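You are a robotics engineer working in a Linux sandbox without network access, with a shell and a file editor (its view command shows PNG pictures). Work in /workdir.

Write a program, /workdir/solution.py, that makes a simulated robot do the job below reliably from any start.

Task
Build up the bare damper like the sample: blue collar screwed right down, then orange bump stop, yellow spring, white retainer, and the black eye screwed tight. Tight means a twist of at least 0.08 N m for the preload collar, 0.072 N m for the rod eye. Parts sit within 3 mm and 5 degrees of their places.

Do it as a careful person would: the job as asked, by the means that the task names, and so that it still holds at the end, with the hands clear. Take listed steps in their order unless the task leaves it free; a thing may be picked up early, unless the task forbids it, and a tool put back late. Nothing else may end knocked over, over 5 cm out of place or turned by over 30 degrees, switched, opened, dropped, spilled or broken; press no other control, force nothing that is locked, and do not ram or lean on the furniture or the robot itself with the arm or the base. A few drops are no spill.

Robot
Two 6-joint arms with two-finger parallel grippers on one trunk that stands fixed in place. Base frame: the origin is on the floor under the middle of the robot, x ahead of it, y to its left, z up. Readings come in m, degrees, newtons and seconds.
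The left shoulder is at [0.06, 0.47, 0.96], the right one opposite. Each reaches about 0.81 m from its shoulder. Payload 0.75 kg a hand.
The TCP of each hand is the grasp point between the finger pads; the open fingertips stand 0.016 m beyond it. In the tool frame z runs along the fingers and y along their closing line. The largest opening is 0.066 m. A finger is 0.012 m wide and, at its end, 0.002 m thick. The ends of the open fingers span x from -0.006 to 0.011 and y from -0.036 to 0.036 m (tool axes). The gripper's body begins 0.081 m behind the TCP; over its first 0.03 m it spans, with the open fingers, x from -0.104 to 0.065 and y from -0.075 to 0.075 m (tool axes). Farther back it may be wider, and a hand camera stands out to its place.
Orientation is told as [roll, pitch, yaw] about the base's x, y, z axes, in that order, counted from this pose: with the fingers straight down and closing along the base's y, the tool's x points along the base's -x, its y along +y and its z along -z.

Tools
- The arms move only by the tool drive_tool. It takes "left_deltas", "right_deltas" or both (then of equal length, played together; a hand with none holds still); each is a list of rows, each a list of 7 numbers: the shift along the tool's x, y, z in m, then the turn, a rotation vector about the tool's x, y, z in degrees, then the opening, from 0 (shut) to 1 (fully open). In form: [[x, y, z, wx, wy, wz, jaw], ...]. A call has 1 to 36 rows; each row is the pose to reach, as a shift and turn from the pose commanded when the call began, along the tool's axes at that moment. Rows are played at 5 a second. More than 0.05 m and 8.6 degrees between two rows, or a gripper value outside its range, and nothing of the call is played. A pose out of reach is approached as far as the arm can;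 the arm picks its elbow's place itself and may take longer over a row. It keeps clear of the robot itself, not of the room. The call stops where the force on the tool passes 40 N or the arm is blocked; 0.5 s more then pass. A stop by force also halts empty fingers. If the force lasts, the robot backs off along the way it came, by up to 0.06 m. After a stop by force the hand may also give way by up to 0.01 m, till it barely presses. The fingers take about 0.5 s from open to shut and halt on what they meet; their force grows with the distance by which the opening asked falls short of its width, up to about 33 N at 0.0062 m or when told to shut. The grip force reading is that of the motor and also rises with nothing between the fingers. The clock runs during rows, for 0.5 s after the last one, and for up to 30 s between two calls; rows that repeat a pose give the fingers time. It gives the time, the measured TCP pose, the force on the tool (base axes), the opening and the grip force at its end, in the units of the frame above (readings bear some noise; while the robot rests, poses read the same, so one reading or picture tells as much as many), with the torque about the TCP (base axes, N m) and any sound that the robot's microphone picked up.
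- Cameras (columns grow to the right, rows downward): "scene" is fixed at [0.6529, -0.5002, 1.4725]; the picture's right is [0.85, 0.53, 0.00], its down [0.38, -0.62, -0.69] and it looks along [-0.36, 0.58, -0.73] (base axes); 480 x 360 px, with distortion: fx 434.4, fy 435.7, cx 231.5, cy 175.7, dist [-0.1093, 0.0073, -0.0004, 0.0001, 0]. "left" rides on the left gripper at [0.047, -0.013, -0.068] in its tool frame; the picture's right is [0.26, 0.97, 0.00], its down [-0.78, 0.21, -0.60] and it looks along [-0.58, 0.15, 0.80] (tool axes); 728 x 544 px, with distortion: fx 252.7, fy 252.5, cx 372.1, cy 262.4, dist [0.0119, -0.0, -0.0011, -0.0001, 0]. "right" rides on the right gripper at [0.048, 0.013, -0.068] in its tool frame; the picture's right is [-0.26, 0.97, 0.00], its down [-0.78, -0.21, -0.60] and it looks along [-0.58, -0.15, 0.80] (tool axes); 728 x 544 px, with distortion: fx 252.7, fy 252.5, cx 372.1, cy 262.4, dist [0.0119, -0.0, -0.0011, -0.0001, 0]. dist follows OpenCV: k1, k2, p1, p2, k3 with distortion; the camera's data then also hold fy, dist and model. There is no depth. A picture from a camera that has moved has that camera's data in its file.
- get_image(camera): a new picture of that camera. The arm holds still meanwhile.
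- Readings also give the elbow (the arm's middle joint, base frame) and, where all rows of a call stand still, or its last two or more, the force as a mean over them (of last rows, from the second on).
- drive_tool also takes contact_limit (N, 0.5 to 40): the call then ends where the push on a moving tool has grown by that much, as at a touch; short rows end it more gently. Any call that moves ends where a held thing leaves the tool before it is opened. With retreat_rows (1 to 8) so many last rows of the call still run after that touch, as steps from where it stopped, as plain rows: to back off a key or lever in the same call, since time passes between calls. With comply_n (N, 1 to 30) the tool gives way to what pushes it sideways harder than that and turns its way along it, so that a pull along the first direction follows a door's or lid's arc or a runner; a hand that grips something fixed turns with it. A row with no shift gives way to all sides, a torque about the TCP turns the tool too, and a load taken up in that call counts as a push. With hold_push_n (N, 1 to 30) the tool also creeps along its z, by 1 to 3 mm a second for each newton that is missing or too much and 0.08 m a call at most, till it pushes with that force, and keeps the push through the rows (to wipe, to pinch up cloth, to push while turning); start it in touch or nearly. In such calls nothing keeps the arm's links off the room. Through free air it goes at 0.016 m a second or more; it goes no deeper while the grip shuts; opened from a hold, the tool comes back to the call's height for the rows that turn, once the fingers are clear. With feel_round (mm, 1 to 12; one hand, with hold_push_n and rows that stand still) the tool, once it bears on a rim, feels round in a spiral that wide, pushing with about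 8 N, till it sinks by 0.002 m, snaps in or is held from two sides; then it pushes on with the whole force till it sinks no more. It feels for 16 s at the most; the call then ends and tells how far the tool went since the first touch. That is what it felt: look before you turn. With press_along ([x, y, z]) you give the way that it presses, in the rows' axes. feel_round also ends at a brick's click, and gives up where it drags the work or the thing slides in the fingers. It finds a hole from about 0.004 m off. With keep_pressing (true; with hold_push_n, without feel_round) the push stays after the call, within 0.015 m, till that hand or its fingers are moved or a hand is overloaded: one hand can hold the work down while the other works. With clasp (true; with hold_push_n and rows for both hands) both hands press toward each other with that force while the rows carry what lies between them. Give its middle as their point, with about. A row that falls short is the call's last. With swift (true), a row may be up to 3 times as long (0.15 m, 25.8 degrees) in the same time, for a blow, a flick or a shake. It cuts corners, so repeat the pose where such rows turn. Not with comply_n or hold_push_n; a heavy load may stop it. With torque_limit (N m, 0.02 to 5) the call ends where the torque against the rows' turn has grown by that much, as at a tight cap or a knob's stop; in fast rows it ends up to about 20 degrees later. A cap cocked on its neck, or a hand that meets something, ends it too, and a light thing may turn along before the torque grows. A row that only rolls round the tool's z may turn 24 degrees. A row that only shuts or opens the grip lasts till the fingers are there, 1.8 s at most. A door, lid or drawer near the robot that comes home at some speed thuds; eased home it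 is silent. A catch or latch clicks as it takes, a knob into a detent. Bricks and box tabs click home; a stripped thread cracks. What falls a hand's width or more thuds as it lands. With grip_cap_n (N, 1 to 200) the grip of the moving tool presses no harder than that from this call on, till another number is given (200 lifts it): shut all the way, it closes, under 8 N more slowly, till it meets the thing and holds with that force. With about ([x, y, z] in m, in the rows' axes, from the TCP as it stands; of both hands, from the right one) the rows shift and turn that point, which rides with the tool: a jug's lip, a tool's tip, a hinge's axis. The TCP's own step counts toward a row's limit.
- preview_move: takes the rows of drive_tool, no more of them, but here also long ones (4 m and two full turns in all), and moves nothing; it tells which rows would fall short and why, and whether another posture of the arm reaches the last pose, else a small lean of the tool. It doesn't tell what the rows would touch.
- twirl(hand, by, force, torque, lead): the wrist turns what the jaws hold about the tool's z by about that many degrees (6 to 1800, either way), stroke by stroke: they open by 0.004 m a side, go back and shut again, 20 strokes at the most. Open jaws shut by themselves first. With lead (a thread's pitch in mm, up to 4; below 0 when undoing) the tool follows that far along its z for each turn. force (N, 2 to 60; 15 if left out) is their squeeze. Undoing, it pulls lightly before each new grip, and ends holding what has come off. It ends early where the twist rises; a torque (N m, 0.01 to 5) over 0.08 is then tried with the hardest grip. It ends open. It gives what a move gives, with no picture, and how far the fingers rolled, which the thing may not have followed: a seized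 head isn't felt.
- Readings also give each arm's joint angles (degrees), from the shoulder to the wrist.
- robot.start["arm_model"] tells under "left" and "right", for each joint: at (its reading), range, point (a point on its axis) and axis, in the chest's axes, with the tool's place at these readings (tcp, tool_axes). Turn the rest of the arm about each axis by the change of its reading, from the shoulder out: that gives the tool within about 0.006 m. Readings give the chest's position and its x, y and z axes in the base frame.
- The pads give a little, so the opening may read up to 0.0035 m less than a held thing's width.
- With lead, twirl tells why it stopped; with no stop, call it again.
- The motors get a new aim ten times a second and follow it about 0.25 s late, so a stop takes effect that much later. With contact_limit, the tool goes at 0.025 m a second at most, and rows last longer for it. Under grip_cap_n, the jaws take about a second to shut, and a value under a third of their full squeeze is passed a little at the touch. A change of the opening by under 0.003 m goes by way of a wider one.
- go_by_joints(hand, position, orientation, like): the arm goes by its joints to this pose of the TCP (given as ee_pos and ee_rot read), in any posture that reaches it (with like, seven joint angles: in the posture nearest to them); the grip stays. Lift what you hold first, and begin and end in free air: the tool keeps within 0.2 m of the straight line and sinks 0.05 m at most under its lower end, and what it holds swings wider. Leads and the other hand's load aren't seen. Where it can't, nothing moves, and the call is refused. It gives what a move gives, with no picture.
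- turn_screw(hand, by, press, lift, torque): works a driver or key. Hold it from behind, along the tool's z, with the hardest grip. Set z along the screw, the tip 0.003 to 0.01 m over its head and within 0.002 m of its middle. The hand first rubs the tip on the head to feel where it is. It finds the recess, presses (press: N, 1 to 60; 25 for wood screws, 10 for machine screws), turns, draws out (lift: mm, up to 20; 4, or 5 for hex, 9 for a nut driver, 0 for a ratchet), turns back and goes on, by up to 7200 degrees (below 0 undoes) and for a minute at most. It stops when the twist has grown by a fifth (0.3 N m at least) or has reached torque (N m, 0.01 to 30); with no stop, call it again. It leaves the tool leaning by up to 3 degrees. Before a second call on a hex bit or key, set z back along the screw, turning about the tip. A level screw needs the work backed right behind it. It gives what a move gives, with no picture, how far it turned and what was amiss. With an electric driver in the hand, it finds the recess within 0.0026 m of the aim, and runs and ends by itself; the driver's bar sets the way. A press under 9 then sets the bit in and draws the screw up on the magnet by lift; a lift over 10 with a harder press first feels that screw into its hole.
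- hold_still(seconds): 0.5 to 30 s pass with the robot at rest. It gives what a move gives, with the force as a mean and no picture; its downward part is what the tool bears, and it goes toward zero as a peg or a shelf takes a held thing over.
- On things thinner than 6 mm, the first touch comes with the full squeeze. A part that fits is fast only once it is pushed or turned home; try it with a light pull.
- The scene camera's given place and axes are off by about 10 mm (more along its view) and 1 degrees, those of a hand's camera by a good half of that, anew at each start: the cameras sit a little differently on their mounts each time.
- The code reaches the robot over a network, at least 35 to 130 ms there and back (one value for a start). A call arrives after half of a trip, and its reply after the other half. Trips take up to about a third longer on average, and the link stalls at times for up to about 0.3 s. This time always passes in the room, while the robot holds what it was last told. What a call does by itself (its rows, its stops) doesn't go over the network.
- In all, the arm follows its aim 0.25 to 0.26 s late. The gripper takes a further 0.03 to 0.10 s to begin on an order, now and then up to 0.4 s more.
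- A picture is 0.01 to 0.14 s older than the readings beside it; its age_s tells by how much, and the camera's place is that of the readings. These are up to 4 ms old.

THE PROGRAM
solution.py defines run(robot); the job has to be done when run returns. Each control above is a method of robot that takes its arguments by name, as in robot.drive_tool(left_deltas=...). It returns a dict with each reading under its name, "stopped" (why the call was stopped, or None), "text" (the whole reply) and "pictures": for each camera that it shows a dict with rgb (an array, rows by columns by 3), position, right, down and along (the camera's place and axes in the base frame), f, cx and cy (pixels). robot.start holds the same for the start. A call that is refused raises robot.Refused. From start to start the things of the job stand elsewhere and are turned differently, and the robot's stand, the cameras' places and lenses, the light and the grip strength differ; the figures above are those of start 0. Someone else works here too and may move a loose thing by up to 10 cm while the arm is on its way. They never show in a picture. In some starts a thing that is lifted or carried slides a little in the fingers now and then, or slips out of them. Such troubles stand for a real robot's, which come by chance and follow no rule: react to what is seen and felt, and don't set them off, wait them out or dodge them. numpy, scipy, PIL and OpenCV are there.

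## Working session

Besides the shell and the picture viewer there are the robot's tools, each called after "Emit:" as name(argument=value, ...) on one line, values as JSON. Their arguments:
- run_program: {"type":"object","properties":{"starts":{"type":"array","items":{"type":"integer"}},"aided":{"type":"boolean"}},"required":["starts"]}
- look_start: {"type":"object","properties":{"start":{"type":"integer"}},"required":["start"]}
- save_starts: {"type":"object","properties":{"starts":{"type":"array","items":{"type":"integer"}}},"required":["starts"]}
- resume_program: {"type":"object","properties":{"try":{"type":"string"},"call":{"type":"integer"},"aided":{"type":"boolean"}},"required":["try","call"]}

Start 0 reads:
time: 0.0
left_ee_pos: [0.3282, 0.1331, 1.039]
left_ee_rot: [0.5, 0.4, -0.1]
left_ft_force: [1.0, -0.6, 0.2]
left_moment: [0.05, 0.0, 0.04]
left_grip_width: 0.0659
left_gripper_force: 0.1
left_joint angles: [51.5, 14.6, 0.0, 74.8, 0.1, 91.4, 51.4]
left_elbow: [0.1455, 0.3673, 1.236]
right_ee_pos: [0.2633, -0.1221, 1.0811]
right_ee_rot: [-0.6, 0.4, 0.1]
right_ft_force: [0.5, 0.2, -0.3]
right_moment: [-0.02, 0.0, 0.03]
right_grip_width: 0.0659
right_gripper_force: 0.1
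right_joint angles: [59.7, 9.3, 0.0, 74.1, 0.0, 97.3, 59.6]
right_elbow: [0.1174, -0.3776, 1.2466]
chest position: [-0.0002, 0.0003, 0.9599]
chest axes: [[1.0, 0.0, 0.0], [0.0, 1.0, 0.0], [0.0, 0.0, 1.0]]
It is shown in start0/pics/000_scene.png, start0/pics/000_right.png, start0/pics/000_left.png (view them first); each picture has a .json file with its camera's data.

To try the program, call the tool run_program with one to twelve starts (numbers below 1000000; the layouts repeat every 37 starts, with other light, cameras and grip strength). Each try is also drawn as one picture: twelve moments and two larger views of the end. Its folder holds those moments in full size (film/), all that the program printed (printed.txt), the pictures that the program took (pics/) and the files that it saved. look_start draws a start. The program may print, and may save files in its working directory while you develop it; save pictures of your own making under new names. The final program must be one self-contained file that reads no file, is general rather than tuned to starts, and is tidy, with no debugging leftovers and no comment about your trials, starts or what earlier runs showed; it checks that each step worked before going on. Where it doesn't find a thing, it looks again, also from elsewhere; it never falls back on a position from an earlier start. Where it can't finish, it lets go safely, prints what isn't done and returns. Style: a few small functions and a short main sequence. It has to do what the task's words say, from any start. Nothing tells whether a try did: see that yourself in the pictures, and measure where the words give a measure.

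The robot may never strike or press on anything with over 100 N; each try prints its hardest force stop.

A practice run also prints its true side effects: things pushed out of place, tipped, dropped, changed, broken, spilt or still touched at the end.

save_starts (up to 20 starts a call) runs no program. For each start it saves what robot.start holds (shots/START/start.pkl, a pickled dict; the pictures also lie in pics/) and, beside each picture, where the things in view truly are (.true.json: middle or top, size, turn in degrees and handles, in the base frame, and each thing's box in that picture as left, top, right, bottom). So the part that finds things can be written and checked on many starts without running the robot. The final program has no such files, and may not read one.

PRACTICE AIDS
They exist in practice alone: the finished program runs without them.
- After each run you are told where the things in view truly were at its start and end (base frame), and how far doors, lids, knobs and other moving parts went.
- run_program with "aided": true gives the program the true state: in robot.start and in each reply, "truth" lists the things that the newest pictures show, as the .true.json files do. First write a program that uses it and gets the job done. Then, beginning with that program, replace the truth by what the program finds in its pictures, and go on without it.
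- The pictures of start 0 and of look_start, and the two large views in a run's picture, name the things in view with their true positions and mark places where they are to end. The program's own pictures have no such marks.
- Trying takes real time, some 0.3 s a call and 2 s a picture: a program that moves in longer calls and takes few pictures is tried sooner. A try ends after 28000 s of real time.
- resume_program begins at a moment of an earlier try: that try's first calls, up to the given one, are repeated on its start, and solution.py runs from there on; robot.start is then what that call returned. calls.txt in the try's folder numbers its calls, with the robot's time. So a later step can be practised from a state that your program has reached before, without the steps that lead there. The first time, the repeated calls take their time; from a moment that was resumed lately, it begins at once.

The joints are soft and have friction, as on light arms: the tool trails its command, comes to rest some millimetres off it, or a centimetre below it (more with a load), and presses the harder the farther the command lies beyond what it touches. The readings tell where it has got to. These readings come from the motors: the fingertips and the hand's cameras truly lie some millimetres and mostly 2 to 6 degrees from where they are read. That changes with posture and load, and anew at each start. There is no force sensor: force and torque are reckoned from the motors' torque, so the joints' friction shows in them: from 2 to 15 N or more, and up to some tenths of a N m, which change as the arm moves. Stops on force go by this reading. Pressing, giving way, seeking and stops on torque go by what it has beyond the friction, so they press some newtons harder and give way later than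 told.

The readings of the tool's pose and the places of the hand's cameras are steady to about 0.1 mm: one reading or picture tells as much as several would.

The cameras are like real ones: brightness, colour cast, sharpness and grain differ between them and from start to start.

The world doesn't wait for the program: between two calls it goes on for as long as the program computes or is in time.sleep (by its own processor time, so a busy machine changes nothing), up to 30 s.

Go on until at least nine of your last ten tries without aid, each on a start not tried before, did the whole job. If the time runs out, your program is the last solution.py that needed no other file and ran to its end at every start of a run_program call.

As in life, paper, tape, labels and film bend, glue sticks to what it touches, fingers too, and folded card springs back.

```bash
cd /workdir; ls -laR . | head -50; cat start0/pics/*.json; nproc; free -g; python3 -V
```

```text
.:
total 16
drwxr-xr-x  4 agent agent 4096 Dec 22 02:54 .
drwxr-xr-x 22 root  root  4096 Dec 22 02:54 ..
drwxr-xr-x  2 agent agent 4096 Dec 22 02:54 pics
drwxr-xr-x  3 agent agent 4096 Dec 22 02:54 start0

./pics:
total 8
drwxr-xr-x 2 agent agent 4096 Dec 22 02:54 .
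drwxr-xr-x 4 agent agent 4096 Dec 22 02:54 ..

./start0:
total 12
drwxr-xr-x 3 agent agent 4096 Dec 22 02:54 .
drwxr-xr-x 4 agent agent 4096 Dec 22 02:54 ..
drwxr-xr-x 2 agent agent 4096 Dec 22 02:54 pics

./start0/pics:
total 1292
drwxr-xr-x 2 agent agent   4096 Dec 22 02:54 .
drwxr-xr-x 3 agent agent   4096 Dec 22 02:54 ..
-rw-r--r-- 1 agent agent    274 Jan  1  1970 000_left.json
-rw-r--r-- 1 agent agent 501627 Jan  1  1970 000_left.png
-rw-r--r-- 1 agent agent    277 Jan  1  1970 000_right.json
-rw-r--r-- 1 agent agent 516111 Jan  1  1970 000_right.png
-rw-r--r-- 1 agent agent    277 Jan  1  1970 000_scene.json
-rw-r--r-- 1 agent agent 275650 Jan  1  1970 000_scene.png
{"position": [0.2801, 0.1196, 1.1068], "right": [-0.255, 0.9669, 0.0102], "down": [0.7811, 0.1997, 0.5916], "along": [0.5699, 0.1587, -0.8062], "f": 252.7, "cx": 372.1, "cy": 262.4, "fy": 252.5, "dist": [0.0119, -0.0, -0.0011, -0.0001, 0], "model": "radial", "age_s": 0.031}{"position": [0.2157, -0.1081, 1.1483], "right": [0.2544, 0.967, -0.0127], "down": [0.7803, -0.1975, 0.5934], "along": [0.5713, -0.1609, -0.8048], "f": 252.7, "cx": 372.1, "cy": 262.4, "fy": 252.5, "dist": [0.0119, -0.0, -0.0011, -0.0001, 0], "model": "radial", "age_s": 0.031}{"position": [0.6529, -0.5002, 1.4725], "right": [0.8496, 0.5275, 0.0], "down": [0.3826, -0.6162, -0.6884], "along": [-0.3631, 0.5849, -0.7253], "f": 434.4, "cx": 231.5, "cy": 175.7, "fy": 435.7, "dist": [-0.1093, 0.0073, -0.0004, 0.0001, 0], "model": "radial", "age_s": 0.043}2
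               total        used        free      shared  buff/cache   available
Mem:               3           0           3           0           0           3
Swap:              0           0           0
Python 3.13.15
```

View /workdir/start0/pics/000_scene.png

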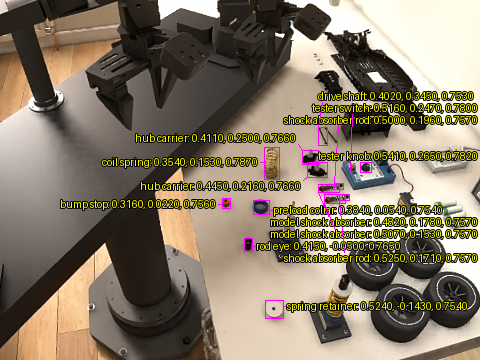

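View /workdir/start0/pics/000_right.png

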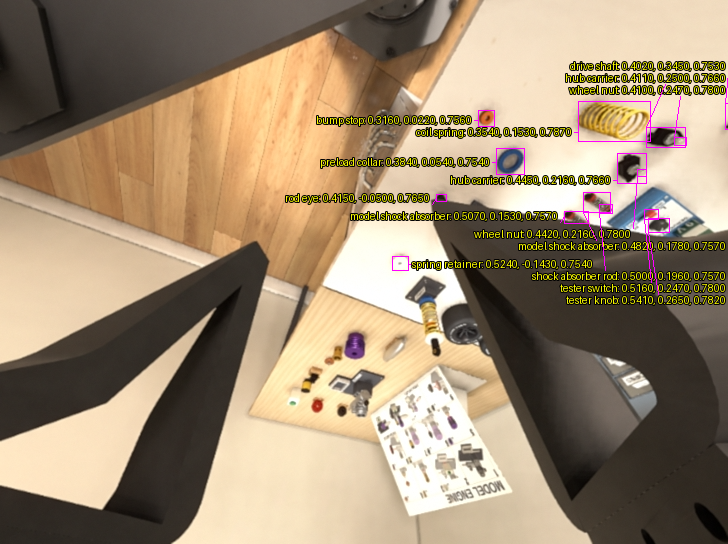

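View /workdir/start0/pics/000_left.png

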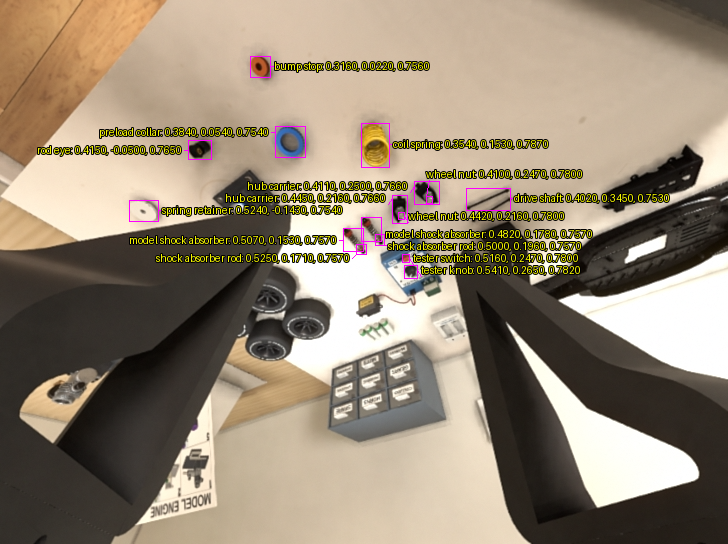

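Emit:
save_starts(starts=[0,1,2,3,4,5,6,7,8,9,10,11,12,13,14,15,16,17,18,19])

```text
shots/0: start.pkl, pics/000_scene.true.json, pics/000_right.true.json, pics/000_left.true.json
shots/1: start.pkl, pics/000_scene.true.json, pics/000_right.true.json, pics/000_left.true.json
shots/2: start.pkl, pics/000_scene.true.json, pics/000_right.true.json, pics/000_left.true.json
shots/3: start.pkl, pics/000_scene.true.json, pics/000_right.true.json, pics/000_left.true.json
shots/4: start.pkl, pics/000_scene.true.json, pics/000_right.true.json, pics/000_left.true.json
shots/5: start.pkl, pics/000_scene.true.json, pics/000_right.true.json, pics/000_left.true.json
shots/6: start.pkl, pics/000_scene.true.json, pics/000_right.true.json, pics/000_left.true.json
shots/7: start.pkl, pics/000_scene.true.json, pics/000_right.true.json, pics/000_left.true.json
shots/8: start.pkl, pics/000_scene.true.json, pics/000_right.true.json, pics/000_left.true.json
shots/9: start.pkl, pics/000_scene.true.json, pics/000_right.true.json, pics/000_left.true.json
shots/10: start.pkl, pics/000_scene.true.json, pics/000_right.true.json, pics/000_left.true.json
shots/11: start.pkl, pics/000_scene.true.json, pics/000_right.true.json, pics/000_left.true.json
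shots/12: start.pkl, pics/000_scene.true.json, pics/000_right.true.json, pics/000_left.true.json
shots/13: start.pkl, pics/000_scene.true.json, pics/000_right.true.json, pics/000_left.true.json
shots/14: start.pkl, pics/000_scene.true.json, pics/000_right.true.json, pics/000_left.true.json
shots/15: start.pkl, pics/000_scene.true.json, pics/000_right.true.json, pics/000_left.true.json
shots/16: start.pkl, pics/000_scene.true.json, pics/000_right.true.json, pics/000_left.true.json
shots/17: start.pkl, pics/000_scene.true.json, pics/000_right.true.json, pics/000_left.true.json
shots/18: start.pkl, pics/000_scene.true.json, pics/000_right.true.json, pics/000_left.true.json
shots/19: start.pkl, pics/000_scene.true.json, pics/000_right.true.json, pics/000_left.true.json
```

Emit:
look_start(start=1)

```text
time: 0.0
left_ee_pos: [0.3379, 0.1071, 1.0386]
left_ee_rot: [0.6, 0.4, -0.1]
left_ft_force: [0.3, -1.0, 0.1]
left_moment: [0.02, -0.03, -0.01]
left_grip_width: 0.066
left_gripper_force: 0.0
left_joint angles: [52.6, 20.3, 0.0, 66.3, 0.0, 94.1, 52.5]
left_elbow: [0.1569, 0.3431, 1.2197]
right_ee_pos: [0.2697, -0.1077, 1.09]
right_ee_rot: [-0.5, 0.4, 0.0]
right_ft_force: [-0.6, 0.5, -0.3]
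right_moment: [0.06, -0.01, 0.01]
right_grip_width: 0.066
right_gripper_force: 0.1
right_joint angles: [59.9, 13.0, 0.0, 67.3, 0.1, 100.4, 59.9]
right_elbow: [0.1218, -0.3616, 1.2396]
chest position: [0.0001, -0.0001, 0.96]
chest axes: [[1.0, -0.0002, 0.0], [0.0002, 1.0, 0.0], [0.0, 0.0, 1.0]]
pictures: runs/002_start1/pics/000_scene.png, runs/002_start1/pics/000_right.png, runs/002_start1/pics/000_left.png
```

Emit:
save_starts(starts=[20,21,22,23,24,25,26,27,28,29,30,31,32,33,34,35,36])

```text
shots/20: start.pkl, pics/000_scene.true.json, pics/000_right.true.json, pics/000_left.true.json
shots/21: start.pkl, pics/000_scene.true.json, pics/000_right.true.json, pics/000_left.true.json
shots/22: start.pkl, pics/000_scene.true.json, pics/000_right.true.json, pics/000_left.true.json
shots/23: start.pkl, pics/000_scene.true.json, pics/000_right.true.json, pics/000_left.true.json
shots/24: start.pkl, pics/000_scene.true.json, pics/000_right.true.json, pics/000_left.true.json
shots/25: start.pkl, pics/000_scene.true.json, pics/000_right.true.json, pics/000_left.true.json
shots/26: start.pkl, pics/000_scene.true.json, pics/000_right.true.json, pics/000_left.true.json
shots/27: start.pkl, pics/000_scene.true.json, pics/000_right.true.json, pics/000_left.true.json
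shots/28: start.pkl, pics/000_scene.true.json, pics/000_right.true.json, pics/000_left.true.json
shots/29: start.pkl, pics/000_scene.true.json, pics/000_right.true.json, pics/000_left.true.json
shots/30: start.pkl, pics/000_scene.true.json, pics/000_right.true.json, pics/000_left.true.json
shots/31: start.pkl, pics/000_scene.true.json, pics/000_right.true.json, pics/000_left.true.json
shots/32: start.pkl, pics/000_scene.true.json, pics/000_right.true.json, pics/000_left.true.json
shots/33: start.pkl, pics/000_scene.true.json, pics/000_right.true.json, pics/000_left.true.json
shots/34: start.pkl, pics/000_scene.true.json, pics/000_right.true.json, pics/000_left.true.json
shots/35: start.pkl, pics/000_scene.true.json, pics/000_right.true.json, pics/000_left.true.json
shots/36: start.pkl, pics/000_scene.true.json, pics/000_right.true.json, pics/000_left.true.json
```

```bash
cd /workdir; ls -R shots/0; python3 -c "
import pickle,json
s=pickle.load(open('shots/0/start.pkl','rb'))
for k,v in s.items():
    if k=='pictures':
        for c,p in v.items(): print(c,{a:(b.shape if a=='rgb' else b) for a,b in p.items()})
    else: print(k,':',v)
for c in ['scene','left','right']:
    t=json.load(open(f'shots/0/pics/000_{c}.true.json'))
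    print(c)
    print(json.dumps(t)[:6000])
"
```

```text
shots/0:
pics
start.pkl

shots/0/pics:
000_left.json
000_left.png
000_left.true.json
000_right.json
000_right.png
000_right.true.json
000_scene.json
000_scene.png
000_scene.true.json
stopped : None
text : time: 0.0
left_ee_pos: [0.3282, 0.1331, 1.039]
left_ee_rot: [0.5, 0.4, -0.1]
left_ft_force: [1.0, -0.6, 0.2]
left_moment: [0.05, 0.0, 0.04]
left_grip_width: 0.0659
left_gripper_force: 0.1
left_joint angles: [51.5, 14.6, 0.0, 74.8, 0.1, 91.4, 51.4]
left_elbow: [0.1455, 0.3673, 1.236]
right_ee_pos: [0.2633, -0.1221, 1.0811]
right_ee_rot: [-0.6, 0.4, 0.1]
right_ft_force: [0.5, 0.2, -0.3]
right_moment: [-0.02, 0.0, 0.03]
right_grip_width: 0.0659
right_gripper_force: 0.1
right_joint angles: [59.7, 9.3, 0.0, 74.1, 0.0, 97.3, 59.6]
right_elbow: [0.1174, -0.3776, 1.2466]
chest position: [-0.0002, 0.0003, 0.9599]
chest axes: [[1.0, 0.0, 0.0], [0.0, 1.0, 0.0], [0.0, 0.0, 1.0]]
time : 0.0
left_ee_pos : [0.3282, 0.1331, 1.039]
left_ee_rot : [0.5, 0.4, -0.1]
left_ft_force : [1.0, -0.6, 0.2]
left_moment : [0.05, 0.0, 0.04]
left_grip_width : 0.0659
left_gripper_force : 0.1
left_joint angles : [51.5, 14.6, 0.0, 74.8, 0.1, 91.4, 51.4]
left_elbow : [0.1455, 0.3673, 1.236]
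right_ee_pos : [0.2633, -0.1221, 1.0811]
right_ee_rot : [-0.6, 0.4, 0.1]
right_ft_force : [0.5, 0.2, -0.3]
right_moment : [-0.02, 0.0, 0.03]
right_grip_width : 0.0659
right_gripper_force : 0.1
right_joint angles : [59.7, 9.3, 0.0, 74.1, 0.0, 97.3, 59.6]
right_elbow : [0.1174, -0.3776, 1.2466]
chest position : [-0.0002, 0.0003, 0.9599]
chest axes : [[1.0, 0.0, 0.0], [0.0, 1.0, 0.0], [0.0, 0.0, 1.0]]
scene {'position': array([ 0.6529, -0.5002,  1.4725]), 'right': array([0.8496, 0.5275, 0.    ]), 'down': array([ 0.3826, -0.6162, -0.6884]), 'along': array([-0.3631,  0.5849, -0.7253]), 'f': 434.4, 'cx': 231.5, 'cy': 175.7, 'fy': 435.7, 'dist': array([-1.093e-01,  7.300e-03, -4.000e-04,  1.000e-04,  0.000e+00]), 'model': 'radial', 'age_s': 0.043, 'rgb': (360, 480, 3)}
right {'position': array([ 0.2157, -0.1081,  1.1483]), 'right': array([ 0.2544,  0.967 , -0.0127]), 'down': array([ 0.7803, -0.1975,  0.5934]), 'along': array([ 0.5713, -0.1609, -0.8048]), 'f': 252.7, 'cx': 372.1, 'cy': 262.4, 'fy': 252.5, 'dist': array([ 0.0119, -0.    , -0.0011, -0.0001,  0.    ]), 'model': 'radial', 'age_s': 0.031, 'rgb': (544, 728, 3)}
left {'position': array([0.2801, 0.1196, 1.1068]), 'right': array([-0.255 ,  0.9669,  0.0102]), 'down': array([0.7811, 0.1997, 0.5916]), 'along': array([ 0.5699,  0.1587, -0.8062]), 'f': 252.7, 'cx': 372.1, 'cy': 262.4, 'fy': 252.5, 'dist': array([ 0.0119, -0.    , -0.0011, -0.0001,  0.    ]), 'model': 'radial', 'age_s': 0.031, 'rgb': (544, 728, 3)}
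arm_model : {'left': {'at': [51.5, 14.56, 0.01, 74.78, 0.06, 91.35, 51.38], 'range': [[-175.0, 175.0], [-104.0, 70.0], [0.0, 0.0], [2.0, 178.0], [-175.0, 175.0], [-105.0, 126.0], [-175.0, 175.0]], 'point': [[0.06, 0.47, -0.048], [0.06, 0.47, 0.0], [0.06, 0.47, 0.0], [0.1428, 0.3659, 0.2754], [0.2673, 0.2094, 0.2777], [0.3296, 0.1311, 0.2788], [0.3287, 0.132, 0.1741]], 'axis': [[0.0, 0.0, -1.0], [0.7826, 0.6225, 0.0], [0.0, 0.0, 0.0], [0.7826, 0.6225, 0.0], [-0.6225, 0.7825, -0.0114], [0.7826, 0.6225, -0.0011], [0.0085, -0.0088, 0.9999]], 'slides': [False, False, False, False, False, False, False], 'tcp': [0.328, 0.1329, 0.0791], 'tool_axes': [[-1.0, 0.0012, 0.0077], [0.0013, 1.0, 0.0088], [-0.0077, 0.0088, -0.9999]]}, 'right': {'at': [59.68, 9.33, 0.0, 74.08, 0.04, 97.32, 59.56], 'range': [[-175.0, 175.0], [-104.0, 70.0], [0.0, 0.0], [2.0, 178.0], [-175.0, 175.0], [-105.0, 126.0], [-175.0, 175.0]], 'point': [[0.06, -0.47, -0.0481], [0.06, -0.47, 0.0], [0.06, -0.47, 0.0], [0.1142, -0.3773, 0.2864], [0.2145, -0.2058, 0.3093], [0.2647, -0.12, 0.3208], [0.2639, -0.1211, 0.216]], 'axis': [[0.0, 0.0, 1.0], [-0.8632, 0.5048, 0.0], [0.0, 0.0, 0.0], [-0.8632, 0.5048, 0.0], [0.5015, 0.8575, 0.1147], [-0.8633, 0.5047, 0.0007], [-0.0071, -0.0107, -0.9999]], 'slides': [False, False, False, False, False, False, False], 'tcp': [0.2633, -0.1222, 0.1211], 'tool_axes': [[-1.0, -0.0014, 0.0063], [-0.0015, 0.9999, -0.0107], [-0.0063, -0.0107, -0.9999]]}}
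scene
{"time_s": 0.0, "things": [{"name": "bump stop", "centre": [0.316, 0.022, 0.756], "size": [0.016, 0.016, 0.012], "yaw": -69.0, "tilt": 0, "foot_top_z": [0.75, 0.762], "box": [222, 198, 230, 208]}, {"name": "coil spring", "centre": [0.354, 0.153, 0.787], "size": [0.029, 0.029, 0.074], "yaw": -109.0, "tilt": 0, "foot_top_z": [0.75, 0.824], "box": [264, 147, 279, 179]}, {"name": "spring retainer", "centre": [0.524, -0.143, 0.754], "size": [0.031, 0.031, 0.009], "yaw": -100.0, "tilt": 0, "foot_top_z": [0.75, 0.759], "box": [265, 300, 283, 318]}, {"name": "preload collar", "centre": [0.384, 0.054, 0.754], "size": [0.033, 0.033, 0.009], "yaw": -77.0, "tilt": 0, "foot_top_z": [0.75, 0.759], "box": [253, 200, 269, 214]}, {"name": "rod eye", "centre": [0.415, -0.05, 0.765], "size": [0.014, 0.014, 0.03], "yaw": 19.0, "tilt": 0, "foot_top_z": [0.75, 0.78], "box": [244, 238, 252, 251]}, {"name": "wheel nut", "centre": [0.442, 0.216, 0.78], "size": [0.008, 0.009, 0.005], "yaw": -75.0, "tilt": 0, "foot_top_z": [0.777, 0.782]}, {"name": "wheel nut", "centre": [0.41, 0.247, 0.78], "size": [0.008, 0.009, 0.005], "yaw": -25.0, "tilt": 0, "foot_top_z": [0.777, 0.782]}, {"name": "hub carrier", "centre": [0.445, 0.216, 0.766], "size": [0.02, 0.046, 0.033], "yaw": -75.0, "tilt": 0, "foot_top_z": [0.75, 0.783], "box": [307, 162, 327, 177]}, {"name": "hub carrier", "centre": [0.411, 0.25, 0.766], "size": [0.02, 0.046, 0.033], "yaw": -25.0, "tilt": 0, "foot_top_z": [0.75, 0.783], "box": [302, 150, 318, 164]}, {"name": "model shock absorber", "centre": [0.482, 0.178, 0.757], "size": [0.014, 0.035, 0.014], "yaw": -45.0, "tilt": 0, "foot_top_z": [0.75, 0.764], "box": [318, 184, 339, 192]}, {"name": "model shock absorber", "centre": [0.507, 0.153, 0.757], "size": [0.014, 0.035, 0.014], "yaw":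 -45.0, "tilt": 0, "foot_top_z": [0.75, 0.764], "box": [324, 194, 345, 203]}, {"name": "shock absorber rod", "centre": [0.5, 0.196, 0.757], "handles": [[0.511, 0.207, 0.757]], "moves": "slides", "axis": [-0.71, -0.71, 0.0], "now": -0.0, "shut_open": [0.0, 0.011], "box": [334, 183, 343, 189]}, {"name": "tester switch", "centre": [0.516, 0.247, 0.78], "handles": [[0.516, 0.247, 0.782]], "moves": "slides", "axis": [0.71, -0.71, 0.0], "now": 0.0, "shut_open": [0.0, 0.01], "box": [350, 165, 355, 171]}, {"name": "shock absorber rod", "centre": [0.525, 0.171, 0.757], "handles": [[0.536, 0.182, 0.757]], "moves": "slides", "axis": [-0.71, -0.71, 0.0], "now": -0.0, "shut_open": [0.0, 0.011], "box": [339, 194, 349, 200]}, {"name": "tester knob", "centre": [0.541, 0.265, 0.782], "moves": "turns", "axis": [0.0, 0.0, -1.0], "pivot": [0.541, 0.265, 0.776], "now": 45.0, "shut_open": [0.0, 135.0], "box": [360, 162, 371, 172]}, {"name": "drive shaft", "centre": [0.402, 0.345, 0.753], "size": [0.064, 0.01, 0.006], "yaw": -49.0, "tilt": 0, "foot_top_z": [0.75, 0.756], "box": [318, 127, 327, 145]}]}
left
{"time_s": 0.0, "things": [{"name": "bump stop", "centre": [0.316, 0.022, 0.756], "size": [0.016, 0.016, 0.012], "yaw": -69.0, "tilt": 0, "foot_top_z": [0.75, 0.762], "box": [250, 56, 270, 77]}, {"name": "coil spring", "centre": [0.354, 0.153, 0.787], "size": [0.029, 0.029, 0.074], "yaw": -109.0, "tilt": 0, "foot_top_z": [0.75, 0.824], "box": [361, 123, 389, 167]}, {"name": "spring retainer", "centre": [0.524, -0.143, 0.754], "size": [0.031, 0.031, 0.009], "yaw": -100.0, "tilt": 0, "foot_top_z": [0.75, 0.759], "box": [129, 200, 158, 221]}, {"name": "preload collar", "centre": [0.384, 0.054, 0.754], "size": [0.033, 0.033, 0.009], "yaw": -77.0, "tilt": 0, "foot_top_z": [0.75, 0.759], "box": [275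, 126, 305, 157]}, {"name": "rod eye", "centre": [0.415, -0.05, 0.765], "size": [0.014, 0.014, 0.03], "yaw": 19.0, "tilt": 0, "foot_top_z": [0.75, 0.78], "box": [188, 140, 211, 159]}, {"name": "wheel nut", "centre": [0.442, 0.216, 0.78], "size": [0.008, 0.009, 0.005], "yaw": -75.0, "tilt": 0, "foot_top_z": [0.777, 0.782], "box": [398, 212, 404, 219]}, {"name": "wheel nut", "centre": [0.41, 0.247, 0.78], "size": [0.008, 0.009, 0.005], "yaw": -25.0, "tilt": 0, "foot_top_z": [0.777, 0.782], "box": [426, 196, 432, 203]}, {"name": "hub carrier", "centre": [0.445, 0.216, 0.766], "size": [0.02, 0.046, 0.033], "yaw": -75.0, "tilt": 0, "foot_top_z": [0.75, 0.783], "box": [392, 195, 407, 223]}, {"name": "hub carrier", "centre": [0.411, 0.25, 0.766], "size": [0.02, 0.046, 0.033], "yaw": -25.0, "tilt": 0, "foot_top_z": [0.75, 0.783], "box": [414, 181, 439, 204]}, {"name": "model shock absorber", "centre": [0.482, 0.178, 0.757], "size": [0.014, 0.035, 0.014], "yaw": -45.0, "tilt": 0, "foot_top_z": [0.75, 0.764], "box": [361, 217, 381, 241]}, {"name": "model shock absorber", "centre": [0.507, 0.153, 0.757], "size": [0.014, 0.035, 0.014], "yaw": -45.0, "tilt": 0, "foot_top_z": [0.75, 0.764], "box": [343, 228, 363, 251]}, {"name": "shock absorber rod", "centre": [0.5, 0.196, 0.757], "handles": [[0.511, 0.207, 0.757]], "moves": "slides", "axis": [-0.71, -0.71, 0.0], "now": -0.0, "shut_open": [0.0, 0.011], "box": [375, 234, 384, 245]}, {"name": "tester switch", "centre": [0.516, 0.247, 0.78], "handles": [[0.516, 0.247, 0.782]], "moves": "slides", "axis": [0.71, -0.71, 0.0], "now": 0.0, "shut_open": [0.0, 0.01], "box": [402, 254, 409, 262]}, {"name": "shock absorber rod", "centre": [0.525, 0.171, 0.757], "handles": [[0.536, 0.182, 0.757]], "moves": "slides", "axis": [-0.71, -0.71, 0.0], "now":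 -0.0, "shut_open": [0.0, 0.011], "box": [356, 244, 366, 254]}, {"name": "tester knob", "centre": [0.541, 0.265, 0.782], "moves": "turns", "axis": [0.0, 0.0, -1.0], "pivot": [0.541, 0.265, 0.776], "now": 45.0, "shut_open": [0.0, 135.0], "box": [404, 265, 417, 278]}, {"name": "drive shaft", "centre": [0.402, 0.345, 0.753], "size": [0.064, 0.01, 0.006], "yaw": -49.0, "tilt": 0, "foot_top_z": [0.75, 0.756], "box": [466, 188, 510, 210]}]}
right
{"time_s": 0.0, "things": [{"name": "bump stop", "centre": [0.316, 0.022, 0.756], "size": [0.016, 0.016, 0.012], "yaw": -69.0, "tilt": 0, "foot_top_z": [0.75, 0.762], "box": [478, 110, 494, 126]}, {"name": "coil spring", "centre": [0.354, 0.153, 0.787], "size": [0.029, 0.029, 0.074], "yaw": -109.0, "tilt": 0, "foot_top_z": [0.75, 0.824], "box": [578, 101, 650, 141]}, {"name": "spring retainer", "centre": [0.524, -0.143, 0.754], "size": [0.031, 0.031, 0.009], "yaw": -100.0, "tilt": 0, "foot_top_z": [0.75, 0.759], "box": [392, 256, 408, 270]}, {"name": "preload collar", "centre": [0.384, 0.054, 0.754], "size": [0.033, 0.033, 0.009], "yaw": -77.0, "tilt": 0, "foot_top_z": [0.75, 0.759], "box": [496, 148, 524, 174]}, {"name": "rod eye", "centre": [0.415, -0.05, 0.765], "size": [0.014, 0.014, 0.03], "yaw": 19.0, "tilt": 0, "foot_top_z": [0.75, 0.78], "box": [436, 194, 446, 201]}, {"name": "wheel nut", "centre": [0.442, 0.216, 0.78], "size": [0.008, 0.009, 0.005], "yaw": -75.0, "tilt": 0, "foot_top_z": [0.777, 0.782], "box": [637, 169, 646, 176]}, {"name": "wheel nut", "centre": [0.41, 0.247, 0.78], "size": [0.008, 0.009, 0.005], "yaw": -25.0, "tilt": 0, "foot_top_z": [0.777, 0.782], "box": [674, 137, 686, 145]}, {"name": "hub carrier", "centre": [0.445, 0.216, 0.766], "size": [0.02, 0.046, 0.033], "yaw": -75.0, "tilt": 0, "foot_top_z": [0.75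, 0.783], "box": [617, 153, 646, 183]}, {"name": "hub carrier", "centre": [0.411, 0.25, 0.766], "size": [0.02, 0.046, 0.033], "yaw": -25.0, "tilt": 0, "foot_top_z": [0.75, 0.783], "box": [646, 127, 685, 147]}, {"name": "model shock absorber", "centre": [0.482, 0.178, 0.757], "size": [0.014, 0.035, 0.014], "yaw": -45.0, "tilt": 0, "foot_top_z": [0.75, 0.764], "box": [583, 192, 610, 212]}, {"name": "model shock absorber", "centre": [0.507, 0.153, 0.757], "size": [0.014, 0.035, 0.014], "yaw": -45.0, "tilt": 0, "foot_top_z": [0.75, 0.764], "box": [564, 211, 588, 223]}, {"name": "shock absorber rod", "centre": [0.5, 0.196, 0.757], "handles": [[0.511, 0.207, 0.757]], "moves": "slides", "axis": [-0.71, -0.71, 0.0], "now": -0.0, "shut_open": [0.0, 0.011], "box": [599, 204, 612, 213]}, {"name": "tester switch", "centre": [0.516, 0.247, 0.78], "handles": [[0.516, 0.247, 0.782]], "moves": "slides", "axis": [0.71, -0.71, 0.0], "now": 0.0, "shut_open": [0.0, 0.01], "box": [644, 209, 658, 219]}, {"name": "shock absorber rod", "centre": [0.525, 0.171, 0.757], "handles": [[0.536, 0.182, 0.757]], "moves": "slides", "axis": [-0.71, -0.71, 0.0], "now": -0.0, "shut_open": [0.0, 0.011]}, {"name": "tester knob", "centre": [0.541, 0.265, 0.782], "moves": "turns", "axis": [0.0, 0.0, -1.0], "pivot": [0.541, 0.265, 0.776], "now": 45.0, "shut_open": [0.0, 135.0], "box": [648, 218, 669, 232]}, {"name": "drive shaft", "centre": [0.402, 0.345, 0.753], "size": [0.064, 0.01, 0.006], "yaw": -49.0, "tilt": 0, "foot_top_z": [0.75, 0.756], "box": [725, 103, 760, 129]}]}
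```

```bash
cd /workdir; mkdir -p view; cat > montage.py <<'E'
import sys, numpy as np
from PIL import Image, ImageDraw
def montage(paths, cols, out, scale=1.0, crop=None, labels=None):
    ims=[]
    for i,p in enumerate(paths):
        im=Image.open(p).convert('RGB') if isinstance(p,str) else Image.fromarray(p)
        if crop: im=im.crop(crop)
        if scale!=1: im=im.resize((int(im.width*scale),int(im.height*scale)),Image.LANCZOS)
        ImageDraw.Draw(im).text((3,3),labels[i] if labels else (p[-40:] if isinstance(p,str) else str(i)),fill=(255,0,0))
        ims.append(im)
    w=max(i.width for i in ims);h=max(i.height for i in ims)
    rows=(len(ims)+cols-1)//cols
    M=Image.new('RGB',(w*cols,h*rows))
    for i,im in enumerate(ims): M.paste(im,((i%cols)*w,(i//cols)*h))
    M.save(out)
E
python3 -c "
from montage import *
montage([f'shots/{i}/pics/000_scene.png' for i in range(12)],4,'view/m1.png')
montage([f'shots/0/pics/000_scene.png'],1,'view/m2.png',scale=4,crop=(200,120,440,360))
"
python3 - <<'E'
import json
for i in range(37):
    d={}
    for c in ['scene','left','right']:
        for t in json.load(open(f'/workdir/shots/{i}/pics/000_{c}.true.json'))['things']:
            d[t['name']]=t
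    print(i,' | '.join(f"{n.split()[-1]} {d[n]['centre']} " if n in d else n+' NONE' for n in ['preload collar','bump stop','coil spring','spring retainer','rod eye']))
    if i==0: names=set(d)
    names|=set(d)
print(names)
E
```

```text
0 collar [0.384, 0.054, 0.754]  | stop [0.316, 0.022, 0.756]  | spring [0.354, 0.153, 0.787]  | retainer [0.524, -0.143, 0.754]  | eye [0.415, -0.05, 0.765] 
1 collar [0.392, 0.037, 0.754]  | stop [0.299, 0.013, 0.756]  | spring [0.482, 0.155, 0.787]  | retainer [0.356, -0.058, 0.754]  | eye [0.41, -0.118, 0.765] 
2 collar [0.409, 0.051, 0.754]  | stop [0.36, 0.106, 0.756]  | spring [0.457, 0.112, 0.787]  | retainer [0.442, -0.115, 0.754]  | eye [0.509, -0.087, 0.765] 
3 collar [0.484, -0.005, 0.754]  | stop [0.378, 0.04, 0.756]  | spring [0.403, 0.129, 0.787]  | retainer [0.378, -0.29, 0.754]  | eye [0.355, -0.081, 0.765] 
4 collar [0.348, -0.012, 0.754]  | stop [0.29, -0.026, 0.756]  | spring [0.381, 0.045, 0.787]  | retainer [0.396, -0.177, 0.754]  | eye [0.394, -0.314, 0.765] 
5 collar [0.467, 0.065, 0.754]  | stop [0.348, 0.093, 0.756]  | spring [0.436, 0.145, 0.787]  | retainer [0.383, 0.017, 0.754]  | eye [0.289, -0.031, 0.765] 
6 collar [0.506, -0.064, 0.754]  | stop [0.393, -0.007, 0.756]  | spring [0.463, 0.005, 0.787]  | retainer [0.461, -0.237, 0.754]  | eye [0.382, -0.229, 0.765] 
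7 collar [0.51, 0.097, 0.754]  | stop [0.324, 0.1, 0.756]  | spring [0.497, 0.148, 0.787]  | retainer [0.461, -0.078, 0.754]  | eye [0.349, -0.107, 0.765] 
8 collar [0.449, 0.118, 0.754]  | stop [0.294, 0.051, 0.756]  | spring [0.451, 0.218, 0.787]  | retainer [0.391, -0.06, 0.754]  | eye [0.326, -0.1, 0.765] 
9 collar [0.377, 0.092, 0.754]  | stop [0.407, -0.007, 0.756]  | spring [0.418, 0.041, 0.787]  | retainer [0.388, -0.112, 0.754]  | eye [0.372, -0.035, 0.765] 
10 collar [0.335, -0.105, 0.754]  | stop [0.318, 0.037, 0.756]  | spring [0.402, -0.053, 0.787]  | retainer [0.346, -0.324, 0.754]  | eye [0.363, -0.271, 0.765] 
11 collar [0.449, 0.088, 0.754]  | stop [0.387, 0.034, 0.756]  | spring [0.398, 0.214, 0.787]  | retainer [0.394, -0.189, 0.754]  | eye [0.39, -0.051, 0.765] 
12 collar [0.443, 0.077, 0.754]  | stop [0.46, 0.026, 0.756]  | spring [0.364, 0.11, 0.787]  | retainer [0.481, -0.142, 0.754]  | eye [0.412, -0.101, 0.765] 
13 collar [0.382, 0.067, 0.754]  | stop [0.402, -0.03, 0.756]  | spring [0.365, 0.157, 0.787]  | retainer [0.553, -0.203, 0.754]  | eye [0.493, -0.184, 0.765] 
14 collar [0.302, 0.019, 0.754]  | stop [0.335, 0.07, 0.756]  | spring [0.47, 0.048, 0.787]  | retainer [0.353, -0.141, 0.754]  | eye [0.286, -0.112, 0.765] 
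15 collar [0.435, 0.059, 0.754]  | stop [0.349, 0.037, 0.756]  | spring [0.443, 0.165, 0.787]  | retainer [0.37, -0.135, 0.754]  | eye [0.324, -0.121, 0.765] 
16 collar [0.398, 0.197, 0.754]  | stop [0.436, 0.051, 0.756]  | spring [0.504, 0.103, 0.787]  | retainer [0.449, -0.127, 0.754]  | eye [0.479, 0.034, 0.765] 
17 collar [0.519, 0.135, 0.754]  | stop [0.236, 0.094, 0.756]  | spring [0.343, 0.047, 0.787]  | retainer [0.548, -0.002, 0.754]  | eye [0.36, 0.161, 0.765] 
18 collar [0.461, 0.041, 0.754]  | stop [0.396, 0.189, 0.756]  | spring [0.46, 0.224, 0.787]  | retainer [0.381, -0.045, 0.754]  | eye [0.362, -0.219, 0.765] 
19 collar [0.412, 0.1, 0.754]  | stop [0.371, 0.007, 0.756]  | spring [0.348, 0.176, 0.787]  | retainer [0.329, -0.103, 0.754]  | eye [0.301, -0.185, 0.765] 
20 collar [0.335, -0.063, 0.754]  | stop [0.281, -0.101, 0.756]  | spring [0.308, 0.091, 0.787]  | retainer [0.38, -0.254, 0.754]  | eye [0.339, -0.177, 0.765] 
21 collar [0.45, -0.013, 0.754]  | stop [0.396, -0.04, 0.756]  | spring [0.527, 0.005, 0.787]  | retainer [0.387, -0.286, 0.754]  | eye [0.421, -0.093, 0.765] 
22 collar [0.463, 0.082, 0.754]  | stop [0.374, -0.023, 0.756]  | spring [0.416, 0.154, 0.787]  | retainer [0.476, -0.089, 0.754]  | eye [0.416, -0.083, 0.765] 
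23 collar [0.465, -0.156, 0.754]  | stop [0.279, -0.078, 0.756]  | spring [0.414, -0.019, 0.787]  | retainer [0.416, -0.278, 0.754]  | eye [0.31, -0.113, 0.765] 
24 collar [0.389, 0.026, 0.754]  | stop [0.353, 0.089, 0.756]  | spring [0.483, 0.073, 0.787]  | retainer [0.334, -0.091, 0.754]  | eye [0.32, -0.223, 0.765] 
25 collar [0.512, 0.054, 0.754]  | stop [0.399, 0.018, 0.756]  | spring [0.4, 0.089, 0.787]  | retainer [0.419, -0.122, 0.754]  | eye [0.344, 0.045, 0.765] 
26 collar [0.489, 0.117, 0.754]  | stop [0.349, 0.142, 0.756]  | spring [0.392, 0.101, 0.787]  | retainer [0.447, -0.149, 0.754]  | eye [0.345, -0.062, 0.765] 
27 collar [0.337, 0.096, 0.754]  | stop [0.307, 0.192, 0.756]  | spring [0.414, 0.142, 0.787]  | retainer [0.369, -0.143, 0.754]  | eye [0.39, -0.06, 0.765] 
28 collar [0.355, 0.072, 0.754]  | stop [0.388, 0.195, 0.756]  | spring [0.429, 0.296, 0.787]  | retainer [0.407, -0.031, 0.754]  | eye [0.321, -0.067, 0.765] 
29 collar [0.397, 0.121, 0.754]  | stop [0.366, -0.015, 0.756]  | spring [0.501, 0.075, 0.787]  | retainer [0.562, -0.16, 0.754]  | eye [0.505, -0.205, 0.765] 
30 collar [0.463, 0.083, 0.754]  | stop [0.324, 0.05, 0.756]  | spring [0.373, 0.101, 0.787]  | retainer [0.359, -0.011, 0.754]  | eye [0.393, -0.071, 0.765] 
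31 collar [0.443, -0.087, 0.754]  | stop [0.387, 0.051, 0.756]  | spring [0.507, 0.126, 0.787]  | retainer [0.491, -0.01, 0.754]  | eye [0.429, -0.128, 0.765] 
32 collar [0.461, 0.181, 0.754]  | stop [0.299, 0.075, 0.756]  | spring [0.409, 0.264, 0.787]  | retainer [0.317, -0.006, 0.754]  | eye [0.347, -0.179, 0.765] 
33 collar [0.509, -0.031, 0.754]  | stop [0.418, -0.033, 0.756]  | spring [0.479, 0.113, 0.787]  | retainer [0.373, -0.217, 0.754]  | eye [0.318, -0.224, 0.765] 
34 collar [0.374, -0.066, 0.754]  | stop [0.442, -0.038, 0.756]  | spring [0.409, 0.037, 0.787]  | retainer [0.35, -0.202, 0.754]  | eye [0.291, -0.208, 0.765] 
35 collar [0.492, -0.009, 0.754]  | stop [0.439, 0.016, 0.756]  | spring [0.495, 0.05, 0.787]  | retainer [0.367, -0.18, 0.754]  | eye [0.371, -0.322, 0.765] 
36 collar [0.406, -0.055, 0.754]  | stop [0.312, -0.05, 0.756]  | spring [0.318, 0.003, 0.787]  | retainer [0.427, -0.248, 0.754]  | eye [0.363, -0.248, 0.765] 
{'cooling head', 'tester switch', 'tester knob', 'drive shaft', 'bump stop', 'shock absorber rod', 'wide model wheel', 'rod eye', 'coil spring', 'preload collar', 'hub carrier', 'cylinder liner', 'model shock absorber', 'spring retainer', 'silencer', 'narrow model wheel', 'wheel nut'}
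```

View /workdir/view/m1.png

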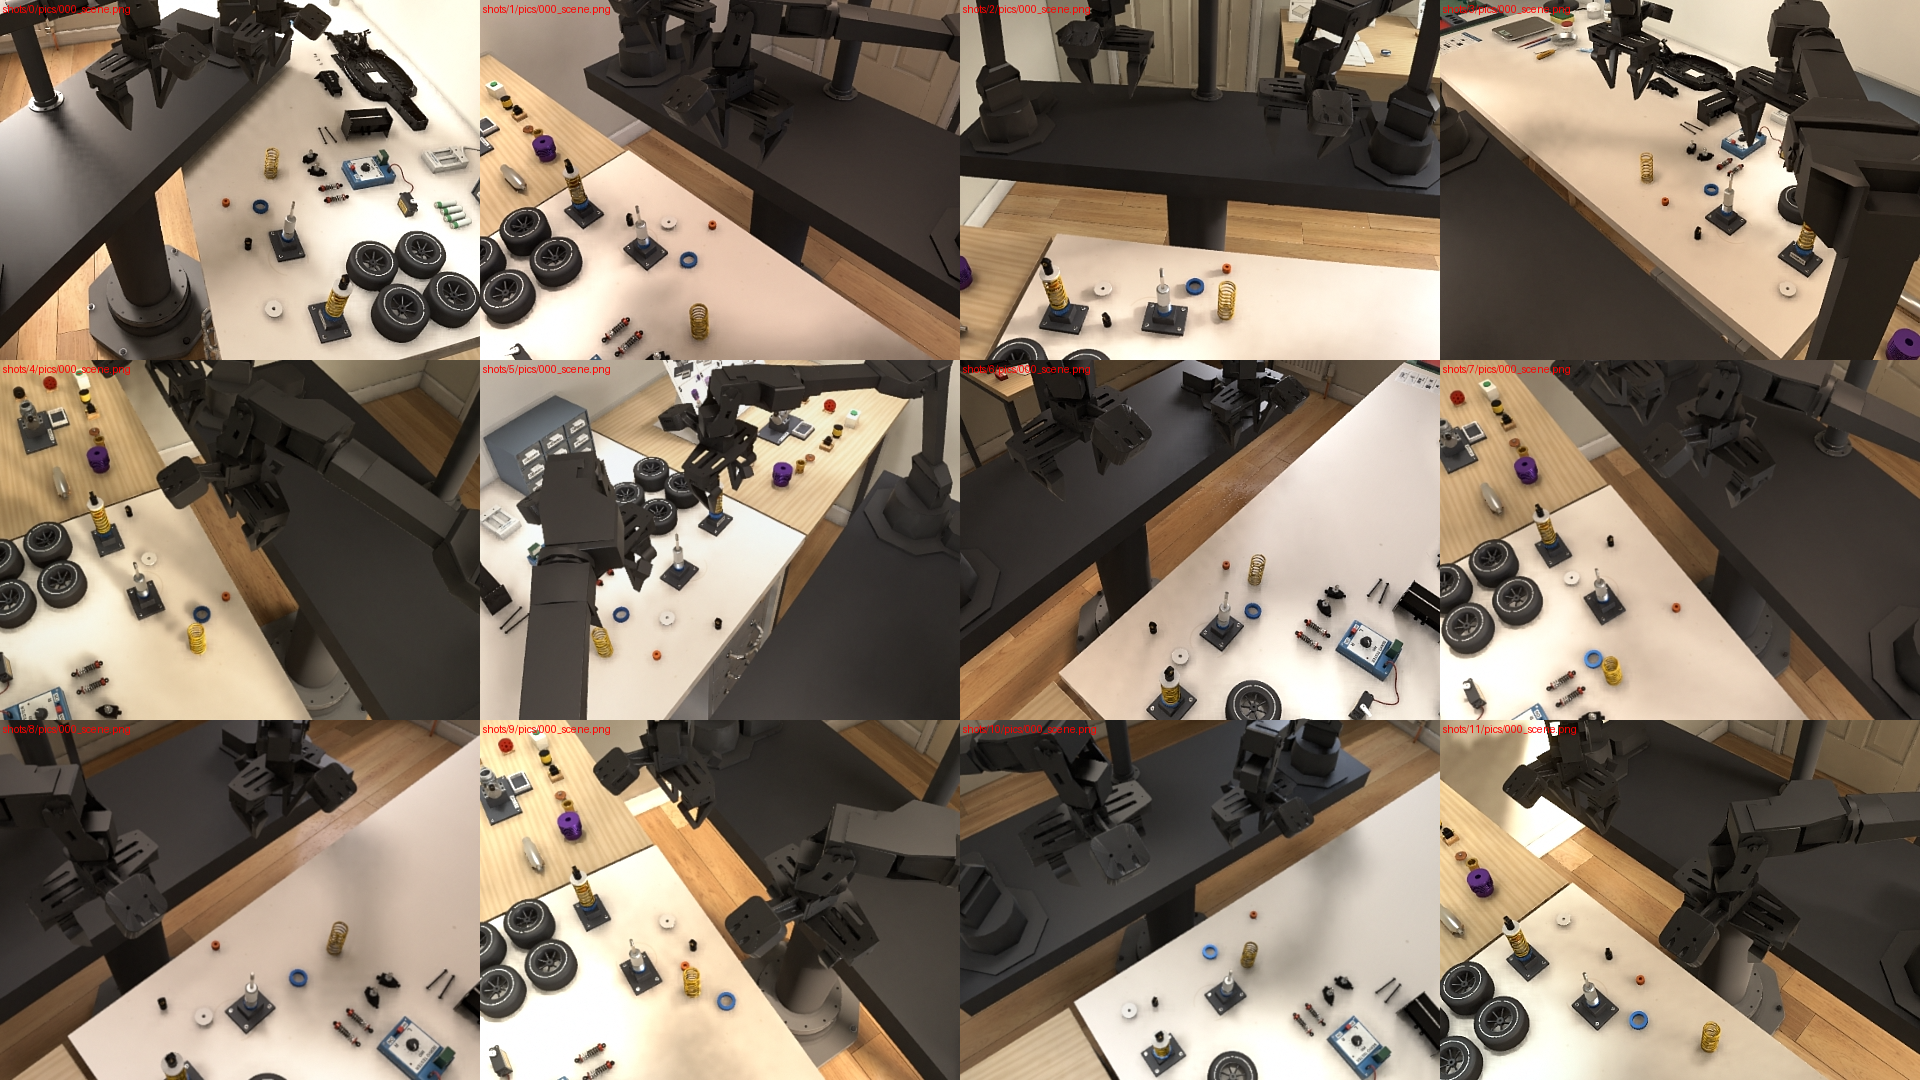

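View /workdir/view/m2.png

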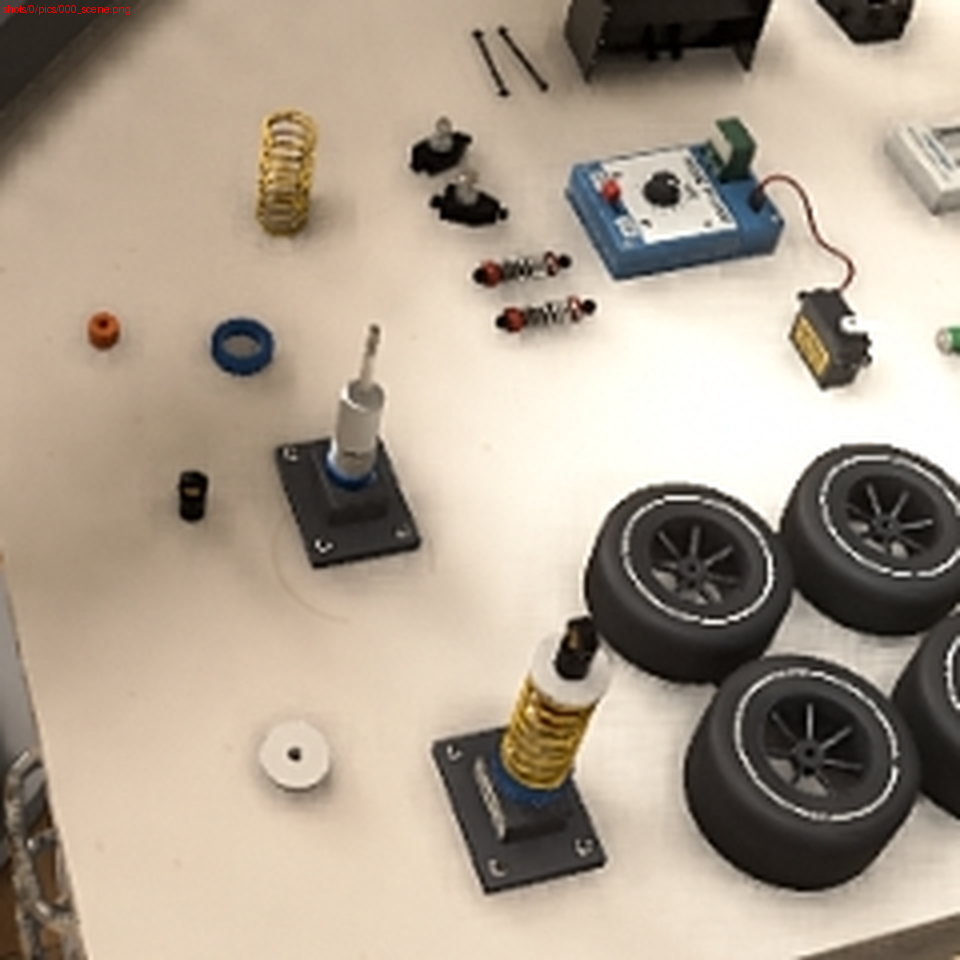

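```bash
cd /workdir; cat > solution.py <<'E'
import os, sys, time, pickle
import numpy as np
from scipy.spatial.transform import Rotation as Rot
R0=np.diag([-1.,1,-1])
def rot(r): return Rot.from_euler('xyz',r,degrees=True).as_matrix()@R0
class Arm:
    def __init__(s,robot,h):
        s.r=robot;s.h=h;s.last=robot.start
        s.p=np.array(s.last[h+'_ee_pos']);s.R=rot(s.last[h+'_ee_rot']);s.jaw=1.
    def move(s,p,R,jaw=None,step=0.03,**kw):
        if jaw is not None: s.jaw=jaw
        d=s.R.T@(np.array(p)-s.p); w=Rot.from_matrix(s.R.T@R).as_rotvec(degrees=True)
        n=int(max(1,np.ceil(np.linalg.norm(d)/step),np.ceil(np.linalg.norm(w)/8)))
        rows=[[*(d*(i+1)/n),*(w*(i+1)/n),s.jaw] for i in range(n)]
        s.last=s.r.drive_tool(**{s.h+'_deltas':[[float(x) for x in r] for r in rows]},**kw)
        s.p=np.array(p,float);s.R=R
        print('cmd',np.round(p,4),'got',s.last[s.h+'_ee_pos'],s.last[s.h+'_ee_rot'],s.last['stopped'],s.last[s.h+'_joint angles'],s.last[s.h+'_ft_force'],list(s.last.get('pictures',{})))
        return s.last
def run(robot):
    print(os.getcwd(), os.listdir('.'), os.path.exists('/workdir/montage.py'), sys.version)
    print([m for m in dir(robot) if not m.startswith('__')])
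    print(robot.start.get('truth'))
    L=Arm(robot,'left');Rr=Arm(robot,'right')
    r=L.move([0.3,0.3,1.05],rot([0,0,0]))
    print(r['text'])
    r=Rr.move([0.40,-0.02,0.98],rot([0,0,0]))
    r=robot.get_image(camera='right'); print(r['text'], r.keys())
    Rr.move([0.42,-0.02,0.92],rot([0,0,0]));robot.get_image(camera='right')
    Rr.move([0.36,-0.02,0.90],rot([0,-30,0]));robot.get_image(camera='right')
    Rr.move([0.37,-0.02,0.86],rot([0,-45,0]));robot.get_image(camera='right')
    Rr.move([0.37,-0.02,0.95],rot([0,-45,0]))
    Rr.move([0.50,-0.12,0.95],rot([0,-45,0]));robot.get_image(camera='right')
    Rr.move([0.52,-0.12,0.87],rot([0,-45,0]));robot.get_image(camera='right')
    robot.get_image(camera='scene')
E
```

```text
(no output)
```

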